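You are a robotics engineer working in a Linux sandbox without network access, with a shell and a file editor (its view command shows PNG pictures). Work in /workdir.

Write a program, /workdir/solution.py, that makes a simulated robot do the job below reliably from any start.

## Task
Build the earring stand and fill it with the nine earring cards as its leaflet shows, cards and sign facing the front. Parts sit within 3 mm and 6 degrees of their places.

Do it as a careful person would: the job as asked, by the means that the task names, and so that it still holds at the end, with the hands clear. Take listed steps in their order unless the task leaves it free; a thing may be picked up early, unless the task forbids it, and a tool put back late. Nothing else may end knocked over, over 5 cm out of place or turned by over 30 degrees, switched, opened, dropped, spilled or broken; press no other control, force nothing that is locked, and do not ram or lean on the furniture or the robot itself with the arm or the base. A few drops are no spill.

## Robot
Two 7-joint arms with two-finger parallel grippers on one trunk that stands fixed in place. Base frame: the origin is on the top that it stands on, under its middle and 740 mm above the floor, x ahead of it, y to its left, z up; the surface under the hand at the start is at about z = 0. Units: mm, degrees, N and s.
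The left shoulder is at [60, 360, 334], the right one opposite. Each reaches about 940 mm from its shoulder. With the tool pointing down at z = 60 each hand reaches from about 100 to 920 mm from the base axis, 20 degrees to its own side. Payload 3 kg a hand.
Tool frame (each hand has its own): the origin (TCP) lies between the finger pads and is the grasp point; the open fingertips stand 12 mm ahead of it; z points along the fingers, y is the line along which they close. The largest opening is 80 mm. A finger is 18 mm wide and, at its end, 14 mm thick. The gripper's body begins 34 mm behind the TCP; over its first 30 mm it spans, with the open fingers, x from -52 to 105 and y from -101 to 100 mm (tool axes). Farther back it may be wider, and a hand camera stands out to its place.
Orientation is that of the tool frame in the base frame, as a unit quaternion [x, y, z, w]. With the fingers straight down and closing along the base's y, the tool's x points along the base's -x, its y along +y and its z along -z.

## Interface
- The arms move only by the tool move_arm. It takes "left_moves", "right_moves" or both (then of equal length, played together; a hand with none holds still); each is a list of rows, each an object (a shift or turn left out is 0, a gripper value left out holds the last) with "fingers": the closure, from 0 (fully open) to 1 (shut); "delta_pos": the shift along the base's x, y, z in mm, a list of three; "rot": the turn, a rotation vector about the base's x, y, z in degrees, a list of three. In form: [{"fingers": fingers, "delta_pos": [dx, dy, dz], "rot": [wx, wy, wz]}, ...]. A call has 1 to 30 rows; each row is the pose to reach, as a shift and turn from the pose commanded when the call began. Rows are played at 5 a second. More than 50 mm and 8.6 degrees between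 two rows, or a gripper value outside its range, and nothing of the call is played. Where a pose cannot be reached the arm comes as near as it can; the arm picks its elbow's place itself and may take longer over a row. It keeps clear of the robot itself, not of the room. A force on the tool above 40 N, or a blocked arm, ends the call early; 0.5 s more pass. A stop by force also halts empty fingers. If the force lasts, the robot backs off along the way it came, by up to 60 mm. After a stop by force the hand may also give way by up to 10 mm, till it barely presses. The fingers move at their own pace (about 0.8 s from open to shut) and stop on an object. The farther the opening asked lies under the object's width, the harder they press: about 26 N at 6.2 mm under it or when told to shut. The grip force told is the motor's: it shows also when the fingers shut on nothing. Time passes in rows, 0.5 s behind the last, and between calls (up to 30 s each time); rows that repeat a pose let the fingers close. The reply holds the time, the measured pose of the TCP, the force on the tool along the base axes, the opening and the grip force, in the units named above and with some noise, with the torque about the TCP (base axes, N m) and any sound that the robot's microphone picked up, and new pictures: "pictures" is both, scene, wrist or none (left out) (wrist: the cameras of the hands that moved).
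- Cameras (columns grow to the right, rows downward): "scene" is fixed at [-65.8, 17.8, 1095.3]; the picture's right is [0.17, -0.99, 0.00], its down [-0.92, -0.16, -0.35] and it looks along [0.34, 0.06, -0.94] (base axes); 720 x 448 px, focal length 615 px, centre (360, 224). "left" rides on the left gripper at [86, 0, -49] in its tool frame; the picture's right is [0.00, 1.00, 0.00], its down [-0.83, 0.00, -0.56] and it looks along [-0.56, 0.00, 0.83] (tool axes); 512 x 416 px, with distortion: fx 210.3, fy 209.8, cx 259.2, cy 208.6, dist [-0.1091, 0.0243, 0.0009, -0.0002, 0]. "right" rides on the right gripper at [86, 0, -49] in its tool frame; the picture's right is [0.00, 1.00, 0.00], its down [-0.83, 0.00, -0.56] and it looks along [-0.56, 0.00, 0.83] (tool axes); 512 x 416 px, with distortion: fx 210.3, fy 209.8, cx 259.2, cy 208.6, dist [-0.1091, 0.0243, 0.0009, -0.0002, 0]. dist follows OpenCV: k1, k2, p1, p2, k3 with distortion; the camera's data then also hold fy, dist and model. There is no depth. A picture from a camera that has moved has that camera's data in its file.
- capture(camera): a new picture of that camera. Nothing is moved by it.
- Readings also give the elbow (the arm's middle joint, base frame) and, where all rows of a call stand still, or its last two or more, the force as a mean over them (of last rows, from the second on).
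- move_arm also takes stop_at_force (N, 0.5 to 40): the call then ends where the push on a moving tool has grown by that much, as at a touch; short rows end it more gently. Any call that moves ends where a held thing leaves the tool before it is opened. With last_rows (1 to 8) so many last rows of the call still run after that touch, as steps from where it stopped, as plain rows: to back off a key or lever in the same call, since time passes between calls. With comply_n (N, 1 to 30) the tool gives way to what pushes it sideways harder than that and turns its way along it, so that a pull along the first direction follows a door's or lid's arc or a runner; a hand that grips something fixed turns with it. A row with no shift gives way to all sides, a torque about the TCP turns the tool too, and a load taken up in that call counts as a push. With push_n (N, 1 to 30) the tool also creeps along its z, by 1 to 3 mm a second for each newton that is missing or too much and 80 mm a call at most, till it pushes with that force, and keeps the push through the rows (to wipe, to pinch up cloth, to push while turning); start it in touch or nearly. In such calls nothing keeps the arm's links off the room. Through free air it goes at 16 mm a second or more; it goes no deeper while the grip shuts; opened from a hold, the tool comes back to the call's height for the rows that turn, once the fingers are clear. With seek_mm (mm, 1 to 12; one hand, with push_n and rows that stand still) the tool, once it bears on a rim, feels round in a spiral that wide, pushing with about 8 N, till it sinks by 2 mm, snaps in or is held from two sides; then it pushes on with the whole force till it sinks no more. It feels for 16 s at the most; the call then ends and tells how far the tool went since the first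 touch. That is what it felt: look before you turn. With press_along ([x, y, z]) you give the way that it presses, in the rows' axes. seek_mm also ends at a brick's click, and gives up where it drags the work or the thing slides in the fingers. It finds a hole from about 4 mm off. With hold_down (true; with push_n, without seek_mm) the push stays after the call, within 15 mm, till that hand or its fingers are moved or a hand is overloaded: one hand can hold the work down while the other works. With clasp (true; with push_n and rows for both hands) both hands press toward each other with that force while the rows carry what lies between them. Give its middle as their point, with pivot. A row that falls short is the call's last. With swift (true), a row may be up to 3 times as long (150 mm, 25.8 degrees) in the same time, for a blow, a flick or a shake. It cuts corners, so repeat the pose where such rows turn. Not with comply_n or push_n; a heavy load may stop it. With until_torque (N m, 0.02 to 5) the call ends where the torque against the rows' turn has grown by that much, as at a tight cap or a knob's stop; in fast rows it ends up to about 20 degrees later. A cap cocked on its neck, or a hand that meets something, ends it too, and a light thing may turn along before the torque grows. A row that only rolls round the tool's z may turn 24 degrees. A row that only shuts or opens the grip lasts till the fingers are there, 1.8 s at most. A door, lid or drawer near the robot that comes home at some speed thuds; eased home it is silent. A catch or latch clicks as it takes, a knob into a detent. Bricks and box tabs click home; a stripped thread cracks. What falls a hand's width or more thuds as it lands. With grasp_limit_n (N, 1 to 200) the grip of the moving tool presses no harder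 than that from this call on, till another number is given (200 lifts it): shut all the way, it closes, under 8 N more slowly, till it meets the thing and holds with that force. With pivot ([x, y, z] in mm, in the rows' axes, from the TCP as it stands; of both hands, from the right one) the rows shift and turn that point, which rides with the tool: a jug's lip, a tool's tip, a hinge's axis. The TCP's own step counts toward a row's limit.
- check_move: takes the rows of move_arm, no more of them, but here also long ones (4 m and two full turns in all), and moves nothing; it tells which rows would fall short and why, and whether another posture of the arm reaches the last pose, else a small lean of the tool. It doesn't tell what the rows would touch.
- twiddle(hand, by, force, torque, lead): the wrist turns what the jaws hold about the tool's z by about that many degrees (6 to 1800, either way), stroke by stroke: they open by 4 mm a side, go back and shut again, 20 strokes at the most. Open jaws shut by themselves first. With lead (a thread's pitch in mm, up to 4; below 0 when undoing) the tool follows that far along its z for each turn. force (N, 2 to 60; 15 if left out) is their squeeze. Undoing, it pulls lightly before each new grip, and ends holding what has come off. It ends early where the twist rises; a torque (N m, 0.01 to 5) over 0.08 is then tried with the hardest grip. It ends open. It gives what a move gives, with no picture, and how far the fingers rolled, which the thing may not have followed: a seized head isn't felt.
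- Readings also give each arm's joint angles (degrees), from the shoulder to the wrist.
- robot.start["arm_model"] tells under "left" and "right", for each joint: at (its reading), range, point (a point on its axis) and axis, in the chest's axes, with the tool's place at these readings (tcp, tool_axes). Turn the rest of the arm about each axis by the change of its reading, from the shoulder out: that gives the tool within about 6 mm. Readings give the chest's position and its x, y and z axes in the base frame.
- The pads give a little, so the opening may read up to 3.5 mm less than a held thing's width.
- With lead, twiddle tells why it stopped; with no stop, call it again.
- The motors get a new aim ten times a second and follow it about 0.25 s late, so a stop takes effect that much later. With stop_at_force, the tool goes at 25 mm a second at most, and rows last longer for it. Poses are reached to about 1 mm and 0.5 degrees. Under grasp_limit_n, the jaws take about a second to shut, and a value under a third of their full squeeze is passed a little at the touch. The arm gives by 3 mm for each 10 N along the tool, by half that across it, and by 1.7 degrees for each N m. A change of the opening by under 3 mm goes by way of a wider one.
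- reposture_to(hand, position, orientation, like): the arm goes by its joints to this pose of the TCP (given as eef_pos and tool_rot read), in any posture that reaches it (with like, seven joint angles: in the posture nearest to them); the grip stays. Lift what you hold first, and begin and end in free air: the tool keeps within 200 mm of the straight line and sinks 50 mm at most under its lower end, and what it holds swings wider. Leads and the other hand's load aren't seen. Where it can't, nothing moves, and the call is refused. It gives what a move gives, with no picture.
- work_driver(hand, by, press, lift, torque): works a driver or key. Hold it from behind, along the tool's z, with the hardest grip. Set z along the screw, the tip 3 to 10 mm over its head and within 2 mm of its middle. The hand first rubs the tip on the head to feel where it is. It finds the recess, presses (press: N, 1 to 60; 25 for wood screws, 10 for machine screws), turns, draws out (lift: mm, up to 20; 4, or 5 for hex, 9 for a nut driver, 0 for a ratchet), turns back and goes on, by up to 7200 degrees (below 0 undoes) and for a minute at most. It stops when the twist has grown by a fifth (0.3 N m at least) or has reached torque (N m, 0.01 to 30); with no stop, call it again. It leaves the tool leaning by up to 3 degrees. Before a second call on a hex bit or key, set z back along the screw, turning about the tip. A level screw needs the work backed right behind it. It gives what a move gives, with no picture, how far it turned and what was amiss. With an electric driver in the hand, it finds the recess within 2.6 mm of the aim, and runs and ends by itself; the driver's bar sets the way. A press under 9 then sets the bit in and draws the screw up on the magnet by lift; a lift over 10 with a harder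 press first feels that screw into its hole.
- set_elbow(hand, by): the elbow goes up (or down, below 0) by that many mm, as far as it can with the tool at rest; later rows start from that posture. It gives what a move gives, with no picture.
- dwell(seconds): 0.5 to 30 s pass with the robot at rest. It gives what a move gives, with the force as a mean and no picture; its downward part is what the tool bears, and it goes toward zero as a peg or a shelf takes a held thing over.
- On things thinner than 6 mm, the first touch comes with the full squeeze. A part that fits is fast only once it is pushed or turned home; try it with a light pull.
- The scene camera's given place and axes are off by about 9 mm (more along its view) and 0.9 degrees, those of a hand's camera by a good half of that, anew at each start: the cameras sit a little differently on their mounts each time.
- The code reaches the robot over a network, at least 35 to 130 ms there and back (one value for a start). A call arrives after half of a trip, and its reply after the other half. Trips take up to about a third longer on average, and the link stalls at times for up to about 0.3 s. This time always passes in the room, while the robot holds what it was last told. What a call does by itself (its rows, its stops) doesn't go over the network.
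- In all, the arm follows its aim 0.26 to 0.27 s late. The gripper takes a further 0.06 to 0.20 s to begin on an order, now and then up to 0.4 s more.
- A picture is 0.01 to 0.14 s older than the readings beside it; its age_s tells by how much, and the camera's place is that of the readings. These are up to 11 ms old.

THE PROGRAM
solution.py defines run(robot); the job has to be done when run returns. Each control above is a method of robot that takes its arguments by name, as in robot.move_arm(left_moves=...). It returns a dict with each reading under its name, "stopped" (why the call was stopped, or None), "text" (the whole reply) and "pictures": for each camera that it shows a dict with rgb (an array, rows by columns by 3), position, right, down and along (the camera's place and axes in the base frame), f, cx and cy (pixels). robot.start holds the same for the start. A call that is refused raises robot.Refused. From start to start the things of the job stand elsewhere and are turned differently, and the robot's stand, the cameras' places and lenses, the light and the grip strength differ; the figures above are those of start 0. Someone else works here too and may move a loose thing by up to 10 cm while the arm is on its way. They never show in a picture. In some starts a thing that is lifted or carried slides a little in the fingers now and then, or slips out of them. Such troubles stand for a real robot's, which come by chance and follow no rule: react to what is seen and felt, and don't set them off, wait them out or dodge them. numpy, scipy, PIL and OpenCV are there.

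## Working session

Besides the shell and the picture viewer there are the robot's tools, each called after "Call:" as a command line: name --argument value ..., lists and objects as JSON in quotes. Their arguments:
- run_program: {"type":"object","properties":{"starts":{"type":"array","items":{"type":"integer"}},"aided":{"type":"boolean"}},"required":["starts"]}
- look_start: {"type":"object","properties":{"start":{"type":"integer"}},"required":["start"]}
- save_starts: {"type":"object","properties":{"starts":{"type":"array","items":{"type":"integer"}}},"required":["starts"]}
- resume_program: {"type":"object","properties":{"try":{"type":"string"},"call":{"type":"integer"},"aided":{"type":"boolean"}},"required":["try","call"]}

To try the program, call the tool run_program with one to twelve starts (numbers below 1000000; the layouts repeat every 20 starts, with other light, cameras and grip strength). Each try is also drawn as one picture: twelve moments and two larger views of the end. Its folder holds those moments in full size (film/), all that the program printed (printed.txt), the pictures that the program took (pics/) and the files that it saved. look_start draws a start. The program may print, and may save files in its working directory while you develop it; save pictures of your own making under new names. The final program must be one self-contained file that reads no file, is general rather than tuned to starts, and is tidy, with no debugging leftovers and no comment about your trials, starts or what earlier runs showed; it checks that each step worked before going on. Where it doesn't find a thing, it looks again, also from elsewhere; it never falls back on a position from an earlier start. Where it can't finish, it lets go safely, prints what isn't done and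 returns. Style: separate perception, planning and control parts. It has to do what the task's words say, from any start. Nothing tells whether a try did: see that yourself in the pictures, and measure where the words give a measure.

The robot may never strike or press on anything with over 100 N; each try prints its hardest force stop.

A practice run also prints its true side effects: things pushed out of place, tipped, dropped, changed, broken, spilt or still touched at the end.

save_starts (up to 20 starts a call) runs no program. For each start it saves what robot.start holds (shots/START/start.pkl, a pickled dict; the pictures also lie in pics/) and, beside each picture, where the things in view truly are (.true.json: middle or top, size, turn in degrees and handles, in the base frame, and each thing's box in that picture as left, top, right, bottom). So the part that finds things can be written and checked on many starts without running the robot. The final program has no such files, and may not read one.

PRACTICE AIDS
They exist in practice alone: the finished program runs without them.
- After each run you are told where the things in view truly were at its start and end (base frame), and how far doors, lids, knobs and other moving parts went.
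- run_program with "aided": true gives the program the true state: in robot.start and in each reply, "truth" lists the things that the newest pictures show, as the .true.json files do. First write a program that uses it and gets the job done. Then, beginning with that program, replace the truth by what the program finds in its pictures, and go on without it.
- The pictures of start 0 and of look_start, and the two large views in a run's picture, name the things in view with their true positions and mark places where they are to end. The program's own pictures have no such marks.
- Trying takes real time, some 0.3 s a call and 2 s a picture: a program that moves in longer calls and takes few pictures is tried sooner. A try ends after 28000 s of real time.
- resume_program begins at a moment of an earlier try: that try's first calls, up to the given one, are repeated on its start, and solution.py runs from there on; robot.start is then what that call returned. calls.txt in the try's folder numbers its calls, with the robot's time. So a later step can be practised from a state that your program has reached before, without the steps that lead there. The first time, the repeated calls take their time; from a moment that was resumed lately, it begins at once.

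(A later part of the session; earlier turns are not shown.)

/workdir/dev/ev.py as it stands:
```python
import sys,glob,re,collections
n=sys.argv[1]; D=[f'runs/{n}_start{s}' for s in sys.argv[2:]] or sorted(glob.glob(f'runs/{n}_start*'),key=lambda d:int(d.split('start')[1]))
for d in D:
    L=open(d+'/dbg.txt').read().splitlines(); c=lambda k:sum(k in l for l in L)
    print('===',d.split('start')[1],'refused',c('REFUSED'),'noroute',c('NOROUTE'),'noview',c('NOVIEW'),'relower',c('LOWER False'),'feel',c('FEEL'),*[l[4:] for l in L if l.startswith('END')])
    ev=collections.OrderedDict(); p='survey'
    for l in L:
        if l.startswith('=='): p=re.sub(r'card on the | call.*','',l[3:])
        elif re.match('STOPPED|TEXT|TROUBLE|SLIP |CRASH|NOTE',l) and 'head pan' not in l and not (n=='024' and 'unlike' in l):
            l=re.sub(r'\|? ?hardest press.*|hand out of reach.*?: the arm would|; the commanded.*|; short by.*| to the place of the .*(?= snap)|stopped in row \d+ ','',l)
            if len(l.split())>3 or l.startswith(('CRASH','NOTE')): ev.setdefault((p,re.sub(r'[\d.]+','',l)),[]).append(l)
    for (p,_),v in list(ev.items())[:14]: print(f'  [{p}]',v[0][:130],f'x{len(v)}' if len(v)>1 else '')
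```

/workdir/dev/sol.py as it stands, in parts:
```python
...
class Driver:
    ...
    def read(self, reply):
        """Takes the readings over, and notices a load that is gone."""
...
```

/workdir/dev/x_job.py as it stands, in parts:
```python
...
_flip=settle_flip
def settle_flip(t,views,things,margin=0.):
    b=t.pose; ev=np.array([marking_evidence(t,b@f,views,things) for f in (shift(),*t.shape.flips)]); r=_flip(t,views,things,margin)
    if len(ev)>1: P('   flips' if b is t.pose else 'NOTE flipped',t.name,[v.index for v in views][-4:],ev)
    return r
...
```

```bash
cd /workdir && cat dev/x_job.py && cat dev/build.sh && wc -l dev/src/*.py
```

```text
def _pre(owner,name,show):
    f=getattr(owner,name)
    def g(*a,**k):
        show(*a,**k)
        try: return f(*a,**k)
        except Trouble as e:
            if not hasattr(e,'told'): e.told=1; P('TROUBLE in',name,e,'snap',snap('trouble'))
            raise
    setattr(owner,name,g)
def _g(g): return 'grasp %s %s w%g r%g'%(g.pose[:3,3],g.pose[:3,2],g.width,g.rock)
def _at(s): return 'call %d t %.0f snap %s'%(s.driver.robot.n,s.driver.robot.t,snap('at'))
_pre(Builder,'fill',lambda s,p:(DBG.update(place=p.name,builder=s),P('==',p.name,_at(s))))
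_pre(Builder,'advance',lambda *a:0)
_pre(Builder,'inspect',lambda s:P('== inspect',_at(s)))
_pre(Builder,'fetch',lambda s,t,a,g,r:P(' FETCH',t.name,t.pose[:3,3],a.hand,_g(g),'cost %.1f'%r.cost,r.postures[1].round(),_at(s)))
_pre(Builder,'hand_over',lambda s,a,g,gi,ta:P(' HANDOVER from',a.hand,_g(g),'at',gi.tools[1][:3,3],'cost %.1f %.1f'%(gi.cost,ta.cost),_at(s)))
_pre(Builder,'deliver',lambda s,a,p,r:P(' DELIVER',a.hand,'cost %.1f'%r.cost,r.postures[1].round(),_at(s)))
_pre(Builder,'set_down',lambda s,a:P('NOTE set_down',a.hand,_at(s)))
_pre(Survey,'find_moved',lambda s,t:P('NOTE find_moved',t.name,t.middle,_at(s)))
_pre(Survey,'find_fallen',lambda s,t,*a:P('NOTE find_fallen',t.name,t.middle,_at(s)))
wrap(Survey,'find_fallen',lambda r,s,t,*a:P('NOTE found',t.name,t.middle.round(1),'x',t.pose[:3,0],'z',t.pose[:3,2],_at(s)))
wrap(Survey,'find_moved',lambda r,s,t,*a:P('NOTE found',t.name,t.middle.round(1),round(heading(t.pose))))
wrap(Builder,'lower',lambda r,s,a,p,o:P(' LOWER',r,'h %.1f'%p.height_of(a.load)))
wrap(Place,'holds',lambda r,s,t:P(' holds' if r else 'NOTE not seated',six_of(inverse(s.seat())@t.pose@s.turn_of(t))))
_flip=settle_flip
def settle_flip(t,views,things,margin=0.):
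    b=t.pose; ev=np.array([marking_evidence(t,b@f,views,things) for f in (shift(),*t.shape.flips)]); r=_flip(t,views,things,margin)
    if len(ev)>1: P('   flips' if b is t.pose else 'NOTE flipped',t.name,[v.index for v in views][-4:],ev)
    return r
def _glide(r,s,arm,goal,pace=12,guard=None,**k):
    if guard: P('  glide',s.robot.n,arm.hand[0],'TOUCH' if r else '','togo',(goal-arm.tool)[:3,3],'off',(arm.tool-arm.aim)[:3,3],six_of(arm.tool@inverse(arm.aim))[3:],'F',s.robot.last[arm.hand+'_wrist_force'],'w',arm.opening)
wrap(Driver,'glide',_glide)
wrap(Driver,'grip',lambda r,s,arm,p,g:P('  grip',arm.opening,'F',s.robot.last[arm.hand+'_wrist_force'],s.robot.last[arm.hand+'_torque']))
wrap(Router,'route',lambda r,s: r is None and P('  NOROUTE',s.ends[0].round(),s.ends[1].round().tolist(),'snap',snap('noroute')))
wrap(Driver,'aim_camera',lambda r,s,arm,*a,**k: r or P('  NOVIEW',arm.hand,'snap',snap('noview')))
wrap(Driver,'feel_slope',lambda r,s,arm:P('  FEEL',r))
_pre(Builder,'examine',lambda s,a,*p:p or P('NOTE examine',a.hand,_at(s)))
wrap(Driver,'rest',lambda r,s,*a:[P('  meanF',a.hand[0],a.force) for a in s.scene.arms.values() if length(a.force)>1.2])
run=debugged(run)
#!/bin/bash
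# build.sh            -> solution.py (final form) and dev/sol.py (importable copy)
# build.sh EXTRA.py.. -> the same with development extras appended to solution.py
cd /workdir
python3 - "$@" <<'PY'
import sys,glob
t="\n\n".join(open(f).read().rstrip("\n")+"\n" for f in sorted(glob.glob('dev/src/*.py')))
open('dev/sol.py','w').write(t)
if sys.argv[1:]!=['lib']:
    open('solution.py','w').write(t+"".join("\n\n"+open(f).read() for f in sys.argv[1:]))
PY
   184 dev/src/00_geometry.py
   169 dev/src/10_shapes.py
    94 dev/src/20_views.py
   221 dev/src/21_fit.py
   220 dev/src/22_find.py
   161 dev/src/30_kinematics.py
   185 dev/src/31_routes.py
   122 dev/src/32_grasps.py
    80 dev/src/33_places.py
   183 dev/src/34_transfers.py
   178 dev/src/40_control.py
   150 dev/src/50_survey.py
   225 dev/src/51_build.py
  2172 total
```

```bash
cd /workdir && cat dev/src/51_build.py
```

```text
# The fingers keep a part flat between them, but it may slide and turn in that plane. By its edges it may twist too.
HELD = (0.7, 0.2, 0.7, 0.4, 0.5, 0.4), (1, 0, 1, 0, 1, 0)
HELD_EDGEWISE = (1.2, 0.2, 0.7, 0.6, 1.2, 0.6), (1, 0, 1, 0.7, 1, 0.7)
SEATED_SPREAD = (0.6, 0.6, 0.8, 1.0, 1.0, 0.6)
NUDGES = ((0, 0), (0, 0), (1.5, 0), (-1.5, 0), (0, 2), (0, -2))
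MOST_ACTIONS = 20


class Builder:
    """Fills the places of the stand in the leaflet's order. `touched` is the part that a hand was last at,
    until it has been seen at rest again."""

    def __init__(self, driver):
        self.driver, self.scene, self.survey = driver, driver.scene, Survey(driver)
        self.base, self.steps = None, leaflet_steps(None)
        self.touched, self.hold, self.examined, self.failures = None, None, None, []

    def fetch(self, part, arm, grasp, reach):
        """Looks at the part from right above it and takes it up, unless it has been moved."""
        driver = self.driver
        driver.make_way_for(arm)
        driver.set_fingers(arm, grasp.opening)
        driver.go(arm, reach.postures[0])
        if not self.survey.is_in_place(part, [driver.clear_look(arm)]):
            return
        self.touched, tool = part, gripping_pose(part, grasp)
        hover = reach.tools[0] @ inverse(reach.tools[1]) @ tool
        by_the_tips = carry(inverse(tool), part.corners)[:, 2].min() > 4
        driver.set_fingers(arm, grasp.opening)
        try:
            for pose, pace in ((raised(tool, 28), 5), (backed_off(tool, -4 * by_the_tips), 2.5)):
                if driver.glide(arm, pose, pace, guard=4) and (inverse(tool) @ arm.tool)[2, 3] < -2.5:
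                    raise Trouble(f"the fingers met something over the {part.name}")
            driver.grip(arm, part, grasp)
        finally:
            driver.glide(arm, hover)

    def measure_load(self, arm, views, anchors=()):
        """Finds how the part lies in the fingers. Returns how far it has slid or turned; infinity if it isn't made out."""
        part, thought = arm.load, arm.grip
        freedom = Freedom([part], arm.tool, *(HELD_EDGEWISE if arm.grasp.edgewise else HELD))
        if locate(freedom, views, self.scene.things, anchors, (0, 2, 6, 14, 14, 30)) < FOUND:
            return np.inf
        settle_flip(part, views, self.scene.things, margin=0.35)
        arm.grip = inverse(arm.tool) @ part.pose
        return max(apart(inverse(thought), inverse(arm.grip)))

    def examine(self, arm, posture=SHOWING):
        """Shows the load's broad side to the other camera and measures it. Returns how far it has slid, and the views."""
        driver, partner, part = self.driver, self.scene.partner(arm), arm.load
        driver.make_way_for(arm)
        driver.go(arm, posture)
        lookers = [arm] + [partner] * driver.aim_camera(partner, face_sights(part), [part])
        views = [driver.clear_look(looker) for looker in lookers]
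        slid = self.measure_load(arm, views)
        if slid == np.inf:
            raise Trouble(f"the {part.name} can't be made out in the fingers")
        self.examined = self.hold
        return slid, views

    def hand_over(self, giver, grasp, give, take):
        driver, taker, part = self.driver, self.scene.partner(giver), giver.load
        slid, views = self.examine(giver, give.postures[1])
        if slid > 6:
            return
        driver.set_fingers(taker, grasp.opening)
        driver.go(taker, take.postures[0])
        if self.measure_load(giver, views[1:] + [driver.clear_look(looker) for looker in (taker, giver)]) > 6:
            raise Trouble(f"the {part.name} has shifted in the fingers")
        tool = part.pose @ grasp.pose
        driver.set_fingers(taker, grasp.opening)
        try:
            if any(driver.glide(taker, backed_off(tool, distance), 3, guard=3) for distance in (35, 0)):
                raise Trouble(f"the {taker.hand} hand met something on its way to the {part.name}")
            driver.grip(taker, part, grasp)
            driver.release(giver, part)
        finally:
            empty = taker if giver.load else giver
            driver.glide(empty, backed_off(empty.aim, BACK_OFF))

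    def lower(self, arm, place, aside):
        """Lowers the part into its place, giving way to the chamfers that it meets. Tells whether it reaches its seat."""
        driver, push, part, tries = self.driver, HANDLING[place.shape].push, arm.load, 6
        first, *way = [pose @ inverse(arm.grip @ place.turn_of(part)) for pose in place.way_in()]
        if driver.glide(arm, aside @ first, 4, push):
            return False
        for tool in way:
            while driver.glide(arm, aside @ tool, 1.5, push) and place.height_of(part) > 1.5:
                slope, tries = driver.feel_slope(arm), tries - 1
                if not (slope.any() and tries):
                    return False
                aside = shift(*0.7 * slope) @ aside
                driver.glide(arm, shift(*0.7 * slope) @ arm.aim)
        return place.height_of(part) < 1.5

    def insert(self, arm, place, lookers):
        """Measures the part against the stand and sets it in, over and over until it sits; then lets go.
        Tells whether it got that far, which it doesn't if the stand or the part have shifted."""
        driver, part, hover, drift = self.driver, arm.load, arm.aim, np.zeros(2)
        for nudge in NUDGES:
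            views = [driver.clear_look(looker) for looker in lookers]
            if not self.survey.is_in_place(self.base, views):
                return False
            for bearer in place.bearers:
                self.measure_seated(bearer.part, views, (0, 1))
            slid = self.measure_load(arm, views, self.scene.group(self.base))
            if 6 < slid < np.inf or slid > 2.5 and self.examined != self.hold:
                self.examine(arm)
                return False
            try:
                if self.lower(arm, place, shift(*nudge - drift)):
                    driver.release(arm, part)
                    driver.glide(arm, between(arm.aim, hover, 0.25))
                    return True
                drift = 0.6 * ((arm.tool - arm.aim) @ arm.grip)[:2, 3]
            finally:
                driver.glide(arm, hover, 4)
        raise Trouble(f"the {place.name} does not go in")

    def measure_seated(self, part, views, widenings=WIDER):
        stand = [thing for thing in self.scene.group(self.base) if thing is not part]
        return locate(Freedom([part], part.pose, SEATED_SPREAD), views, self.scene.things, stand, widenings) > FOUND

    def accept(self, place):
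        """Counts the place as filled if the part that was just seen at rest sits in it."""
        part, self.touched = self.touched, None
        if place.holds(part):
            place.part, part.carrier = part, self.base

    def deliver(self, arm, place, reach):
        driver, part, partner = self.driver, arm.load, self.scene.partner(arm)
        driver.make_way_for(arm)
        driver.go(arm, reach.postures[0])
        watched = any(driver.aim_camera(partner, place.sights(*wish), [part], reach.postures) for wish in ((1, 20), (1.5, 35)))
        lookers = [arm] + [partner] * watched
        if self.insert(arm, place, lookers):
            part.pose = place.at_rest()
            if self.measure_seated(part, [driver.clear_look(looker) for looker in lookers]) and place.holds(part):
                self.accept(place)

    def set_down(self, arm):
        """Lowers the load onto a free stretch of the table and lets go of it."""
        driver, part = self.driver, arm.load
        driver.make_way_for(arm)
        for reach in itertools.islice(ways_down(self.scene, arm), 4):
            if driver.travel(arm, reach.postures[0]):
                driver.glide(arm, shift(z=-15) @ reach.tools[1], 3, guard=3)
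                driver.release(arm, part)
                driver.glide(arm, reach.tools[0])
                return
        raise Trouble(f"there is nowhere to set the {part.name} down")

    def advance(self, place):
        """Takes the next action that brings a part nearer to the place. Tells whether there is one."""
        if arm := self.scene.loaded_arm():
            self.hold = arm.load, arm, arm.grasp
            relay = Relay(self.scene, arm.load, place, self.failures)
            hopeful = self.failures.count(self.hold) < 4
            if handover := hopeful and relay.handover(arm):
                self.hand_over(arm, *handover)
            elif reach := hopeful and relay.delivery(arm):
                self.deliver(arm, place, reach)
            else:
                self.set_down(arm)
        elif self.touched:
            self.survey.find_fallen(self.touched, [place.at_rest()])
            self.accept(place)
        elif option := next(fetches_for(self.scene, place, self.failures), None):
            self.hold = option[1][:3]
            self.fetch(*option[1])
        else:
            return False
        return True

    def fill(self, place):
        for _ in range(MOST_ACTIONS):
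            try:
                if not self.advance(place):
                    break
            except Trouble as trouble:
                print(f"{place.name}: {trouble}")
                self.failures, self.examined = [*self.failures, self.hold], None
            if place.part:
                return
        raise Trouble(f"the {place.name} could not be set in")

    def inspect(self):
        """Looks over the cards and the sign, which rest on all else, and sets in again what no longer sits right."""
        views = list(self.survey.looks_at(self.base.middle + 100 * Z, 300, ((35, 35), (-35, 35)), self.scene.things))
        self.survey.is_in_place(self.base, views)
        for place in itertools.chain(*self.steps):
            if place.shape in (CHEEK, RAIL, POST):
                continue
            if not (self.measure_seated(place.part, views, (0, 1, 3)) and place.holds(place.part)):
                self.touched, place.part.carrier, place.part = place.part, None, None
                self.fill(place)

    def run(self):
        self.base = self.survey.run()
        self.steps = leaflet_steps(self.base)
        for step in self.steps:
            for place in easiest_order(self.scene, step)[1]:
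                self.fill(place)
        self.inspect()

    def wind_up(self):
        """Sets down what is still held, takes the hands clear and tells what isn't done."""
        with contextlib.suppress(Trouble):
            if arm := self.scene.loaded_arm():
                self.set_down(arm)
        for arm in self.scene.arms.values():
            with contextlib.suppress(Trouble):
                self.driver.make_way_for(arm)
        missing = [place.name for place in itertools.chain(*self.steps) if not place.part]
        print("Not done: " + ", ".join(missing) if missing else "The stand is built and filled.")


def run(robot):
    builder = Builder(Driver(robot))
    try:
        builder.run()
    except (Trouble, robot.Refused) as trouble:
        print(f"Stopping: {trouble}")
    finally:
        builder.wind_up()
```

```bash
cd /workdir && python3 - <<'E'
p='dev/x_job.py'
s=open(p).read()
s=s.replace("def settle_flip(t,views,things,margin=0.):","def settle_flip(t,views,things,margin=0.,**k):").replace("r=_flip(t,views,things,margin)","r=_flip(t,views,things,margin,**k)")
open(p,'w').write(s)
E
grep -n "def settle_flip" -A14 dev/src/*.py; grep -n "settle_flip" dev/src/*.py; dev/build.sh dev/x_debug.py dev/x_job.py; cat dev/src/50_survey.py
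```

```text
dev/src/21_fit.py:187:def settle_flip(thing, views, things, margin=0.0, upright=False):
dev/src/21_fit.py-188-    """Flips the thing if its markings speak for that by more than the margin. Returns how clear the case is."""
dev/src/21_fit.py-189-    poses = [thing.pose] + [thing.pose @ flip for flip in thing.shape.flips if flip[2, 2] > 0.5 or not upright]
dev/src/21_fit.py-190-    evidence = [marking_evidence(thing, pose, views, things) + margin * (pose is thing.pose) for pose in poses]
dev/src/21_fit.py-191-    thing.pose = poses[np.argmax(evidence)]
dev/src/21_fit.py-192-    return np.diff(sorted([-np.inf, *evidence]))[-1]
dev/src/21_fit.py-193-
dev/src/21_fit.py-194-
dev/src/21_fit.py-195-FOUND = 0.55
dev/src/21_fit.py-196-
dev/src/21_fit.py-197-
dev/src/21_fit.py-198-def locate(freedom, views, things, anchors=(), widenings=(1, 1, 1)):
dev/src/21_fit.py-199-    """Finds the free things near where they are thought to be, and returns the agreement. Each attempt searches
dev/src/21_fit.py-200-    in the spread times a widening, or not at all if that is 0. Things that aren't found stay where they were."""
dev/src/21_fit.py-201-    spread, slacks, results = freedom.spread, [view.slack for view in views], []
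dev/src/21_fit.py:187:def settle_flip(thing, views, things, margin=0.0, upright=False):
dev/src/22_find.py:164:    settle_flip(base, agreeing, [])
dev/src/50_survey.py:118:                settle_flip(part, near + views, things, margin=0.1)
dev/src/50_survey.py:129:            if settle_flip(sign, views, self.scene.things, margin=0.02, upright=True) > 0.2:
dev/src/51_build.py:44:        settle_flip(part, views, self.scene.things, margin=0.35)
# ======================================================================================================
# The job
# ======================================================================================================

# Until the table has been seen, the arms keep out of where the tallest parts and the leaflets could be.
UNSEEN = Solids.boxes([(190, 900, -1000, 1000, 0, 225), (550, 900, -1000, 1000, 0, 285)])
KIT = {BASE: 1, HOLDER: 1, RACK: 1, RAIL: 3, SIGN: 1}
WIDER = (0, 1, 3, 8, 8)
ALL_ROUND = ((0, 85), (70, 50), (-70, 50), (180, 55))


class Survey:
    """Finds the kit, the leaflets and how the cameras sit on the hands, and finds things again that have moved."""

    def __init__(self, driver):
        self.driver, self.scene, self.views, self.vouched = driver, driver.scene, [], None
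        self.mounts = [arm.mount for arm in self.scene.arms.values()]

    def take(self, sights_of):
        """Each arm in turn takes the pictures that sights_of(arm) wishes for."""
        views = []
        for arm in sorted(self.scene.arms.values(), key=lambda arm: -length(arm.joints - PARKED)):
            self.driver.make_way_for(arm)
            views += [self.driver.clear_look(arm) for sight in sights_of(arm) if self.driver.aim_camera(arm, [sight])]
        self.views += views
        return views

    def overview(self, x, ys):
        self.take(lambda arm: [Sight((x, y * arm.side, 0), 0, 90, 440, swing=10, roll_cost=2) for y in ys])

    def circle(self, base, wishes):
        def sights(arm):
            ahead = base.middle - arm.chain.shoulder
            azimuth = np.degrees(np.arctan2(ahead[1], ahead[0]))
            return [Sight(carry(base.pose, BASE.corners[1::2] + 2 * Z), azimuth + swung, dip, distance, 20, roll, 4)
                    for swung, dip, distance, roll in wishes]
        return self.take(sights)

    def missing(self, shape):
        return KIT[shape] - sum(thing.shape is shape for thing in self.scene.things)

    def find_all(self, shapes):
        """Finds the things of these shapes, looking from further places while one is missing."""
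        builders = {BASE: base_at, HOLDER: holder_at, RACK: lambda pose: rack_at(pose, self.views),
                    RAIL: lambda pose: [Thing("rail", RAIL, pose)], SIGN: lambda pose: [Thing("sign", SIGN, pose)]}
        for x, ys in ((0, ()), (300, (700, 370, 40)), (520, (650, 330, 10))):
            if ys:
                self.overview(x, ys)
            chart = Chart(self.views)
            for shape in shapes:
                spots = chart.spots(shape)
                for _ in range(self.missing(shape)):
                    yaws = (0, 180) if shape is HOLDER else (0,)
                    self.scene.things += find(builders[shape], spots, self.views, self.scene.things, yaws)
            if not any(map(self.missing, shapes)):
                return
        raise Trouble("a part of the kit was not found")

    def looks_at(self, point, distance, directions, subjects):
        """Yields a picture of the point from each direction (azimuth and dip), by the hand that gets there best."""
        for direction in directions:
            sight = Sight(point, *direction, distance)
            costs = {arm: cost_of(next(viewpoints(self.scene, arm, sight, subjects, [PARKED]), [np.inf])) + 9 * bool(arm.load)
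                     for arm in self.scene.arms.values()}
            for arm in sorted(costs, key=costs.get):
                self.driver.make_way_for(arm)
                if self.driver.aim_camera(arm, [sight], subjects):
                    yield self.driver.clear_look(arm)
                    break

    def is_in_place(self, thing, views):
        """Finds the thing's group again. Tells whether that took no further pictures and it is where it was.
        If further pictures show it where it was after all, they vouch for it the next time."""
        group, before = self.scene.group(thing), thing.pose
        vouched, self.vouched = self.vouched is thing, None
        freedom = Freedom(group, shift(*group[0].middle[:2]), on_table(3, 1.5))
        if locate(freedom, views, self.scene.things, widenings=WIDER) > FOUND or vouched:
            return max(apart(before, thing.pose)) < 5
        self.find_moved(thing)
        self.vouched = thing if max(apart(before, thing.pose)) < 5 else None
        return False

    def find_moved(self, thing):
        """Finds the group of a thing that has been moved on the table."""
        group = self.scene.group(thing)
        carrier, others = group[0], [other for other in self.scene.things if other not in group]
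        attitude = turn(z=-heading(carrier.pose)) @ shift(*-carrier.pose[:3, 3]) @ carrier.pose

        def build(pose):
            return [replace(member, pose=pose @ inverse(carrier.pose) @ member.pose) for member in group]

        views = []
        for view in self.looks_at(carrier.middle, 350, ALL_ROUND, self.scene.things):
            views.append(view)
            chart = Chart(views, carrier.middle[:2] - 280, carrier.middle[:2] + 280)
            spots = (min(spot, spun(spot, 180), key=lambda pose: apart(pose, carrier.pose)[1])
                     for spot in chart.spots(carrier.shape, attitude))
            found = find(build, spots, views, others)
            if found:
                for member, copy in zip(group, found):
                    member.pose = copy.pose
                return
        if carrier.shape not in HANDLING:
            raise Trouble(f"the {carrier.name} is not to be found")
        self.find_fallen(thing)

    def find_fallen(self, part, guesses=()):
        """Finds a part that may lie or lean anyhow, and then measures it from nearby."""
        things, views = self.scene.things, []
        others = [thing for thing in things if thing is not part]
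        for distance in (240, 420):
            views += self.looks_at(part.middle, distance, ALL_ROUND, things)
            chart = Chart(views, part.middle[:2] - 1.2 * distance, part.middle[:2] + 1.2 * distance)
            poses = itertools.chain([part.pose, *guesses], likely_poses(part, chart, others, self.scene.fixtures))
            if views and locate_freely(part, poses, views, things):
                near = list(self.looks_at(part.middle, 130 + part.shape.size.max() / 3, ALL_ROUND[:3], [part]))
                refine([Freedom([part], shift(*part.middle), ANYHOW)], near + views, things)
                settle_flip(part, near + views, things, margin=0.1)
                return
        raise Trouble(f"the {part.name} is not to be found")

    def read_sign(self, sign):
        """Looks at the sign's sides until it is clear which one is lettered."""
        directions = [(heading(sign.pose) + azimuth, 45) for azimuth in (0, 180, 35, 145)]
        views = []
        for view in self.looks_at(carry(sign.pose, SIGN.inner[:12]), 190, directions, [sign]):
            if self.is_in_place(sign, [view]):
                views.append(view)
            if settle_flip(sign, views, self.scene.things, margin=0.02, upright=True) > 0.2:
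                return

    def run(self):
        scene = self.scene
        first = [self.driver.view_in(self.driver.robot.start, arm) for arm in scene.arms.values()]
        scene.fixtures = Solids.join([fixtures(Chart(first).far_edge() - 15), UNSEEN])
        self.overview(410, (560, 170))
        self.find_all([BASE])
        base = scene.things[0]
        self.circle(base, ((0, 80, 340, 90), (0, 75, 340, 270), (0, 65, 420, 0)))
        for _ in range(2):
            calibrate(base, self.views, self.mounts)
        chart = Chart(self.views)
        scene.things += chart.leaflets()
        self.find_all([HOLDER, RACK, RAIL, SIGN])
        known = Solids.join([solids_of(scene.things), *(Solids.balls(arm.chain.foot()) for arm in scene.arms.values())])
        scene.fixtures = Solids.join([fixtures(chart.far_edge() - 5), chart.clutter(known)])
        self.circle(base, ((-40, 45, 200, 180), (0, 75, 170, 90), (40, 45, 200, 180)))
        calibrate(base, self.views, self.mounts)
        self.read_sign(next(thing for thing in scene.things if thing.shape is SIGN))
        return base
```

Call:
run_program --starts '[44]' --aided true

```text
start 44: the program ran to its end; ended at 1300 s after 695 calls; force stops 0; side effects: none; picture: runs/026_start44/film.png
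truly, at the start (base frame, mm): stepped cheek middle [361.0, -244.0, 66.0], turned -96.0 degrees; sign post middle [460.0, -254.0, 112.0], turned -96.0 degrees; stepped cheek middle [356.0, -288.0, 66.0], turned -96.0 degrees; sign post middle [456.0, -298.0, 112.0], turned -96.0 degrees; slotted rail middle [363.0, -353.0, 10.0], turned 4.0 degrees; slotted rail middle [355.0, -396.0, 10.0], turned 0.0 degrees; slotted rail middle [269.0, -477.0, 10.0], turned 9.0 degrees; earring sign middle [418.0, 157.0, 18.0], turned -83.0 degrees; pink drop earring card middle [181.0, 209.0, 38.0], turned -113.0 degrees; daisy earring card middle [204.0, 264.0, 38.0], turned -113.0 degrees; pink drop earring card middle [222.0, 192.0, 38.0], turned -113.0 degrees; daisy earring card middle [245.0, 246.0, 38.0], turned -113.0 degrees; yellow hoop earring card middle [158.0, 155.0, 38.0], turned -113.0 degrees; daisy earring card middle [287.0, 228.0, 38.0], turned -113.0 degrees; yellow hoop earring card middle [199.0, 138.0, 38.0], turned -113.0 degrees; pink drop earring card middle [264.0, 174.0, 38.0], turned -113.0 degrees
truly, at the end (base frame, mm): stepped cheek middle [322.0, -167.0, 66.0], turned -90.0 degrees; sign post middle [400.0, -130.0, 112.0], turned -90.0 degrees; stepped cheek middle [322.0, 27.0, 66.0], turned -90.0 degrees; sign post middle [400.0, -10.0, 112.0], turned -120.0 degrees; slotted rail middle [322.0, -70.0, 89.0], turned 90.0 degrees; slotted rail middle [275.0, -70.0, 55.0], turned 90.0 degrees; slotted rail middle [369.0, -70.0, 123.0], turned 90.0 degrees; earring sign middle [401.0, -70.0, 216.0], turned -90.0 degrees; pink drop earring card middle [364.0, -71.0, 155.0], turned -90.0 degrees; daisy earring card middle [318.0, -11.0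, 121.0], turned -90.0 degrees; pink drop earring card middle [270.0, -128.0, 87.0], turned -90.0 degrees; daisy earring card middle [317.0, -129.0, 121.0], turned -90.0 degrees; yellow hoop earring card middle [365.0, -11.0, 155.0], turned -90.0 degrees; daisy earring card middle [270.0, -70.0, 87.0], turned -90.0 degrees; yellow hoop earring card middle [317.0, -70.0, 121.0], turned -90.0 degrees; pink drop earring card middle [271.0, -10.0, 87.0], turned -90.0 degrees
Stopping: the left card on the top rail could not be set in
Not done: left card on the top rail
```

```bash
cd /workdir; dev/py dev/ev.py 026 | tail -60; grep -n "== inspect" -A60 runs/026_start44/printed.txt | cut -c1-200
```

```text
=== 44 refused 0 noroute 0 noview 0 relower 1 feel 2 cpu 146 s, 117 views, 695 calls, t 1300
  [middle top rail] NOTE unlike 257 [-11. -66. -12. 96. -60. 104. -72.] [-84. -49. -13. 100. -0. 77. -110.] x2
  [middle top rail] NOTE examine right call 278 t 530 snap 21 
  [right top rail] NOTE unlike 311 [-11. -66. -12. 96. -60. 104. -72.] [-60. -54. -17. 100. -20. 80. -95.] 
  [right middle rail] NOTE unlike 429 [40. -67. 14. 164. 92. -9. 52.] [40. -65. 11. 157. 118. -10. 24.] 
  [right post] NOTE unlike 563 [-11. -66. -12. 96. -60. 104. -72.] [-84. -50. -13. 101. -0. 76. -109.] 
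  [sign] NOTE unlike 620 [-11. -66. -12. 96. -60. 104. -72.] [-84. -50. -13. 101. -0. 77. -110.] 
  [left top rail] NOTE find_fallen hoop card [367.74 -10.58 155.52] call 663 t 1246 snap 55 
  [left top rail] NOTE found hoop card [373.4 -235. 41.8] x [0.09 0.8 -0.59] z [0.99 -0.02 0.13] call 692 t 1293 snap 56 
  [left top rail] NOTE not seated [-28.8 -223.4 -84.64 38.76 75.47 42.9 ] 
  [left top rail] TROUBLE in fill the left card on the top rail could not be set in snap 57 
```

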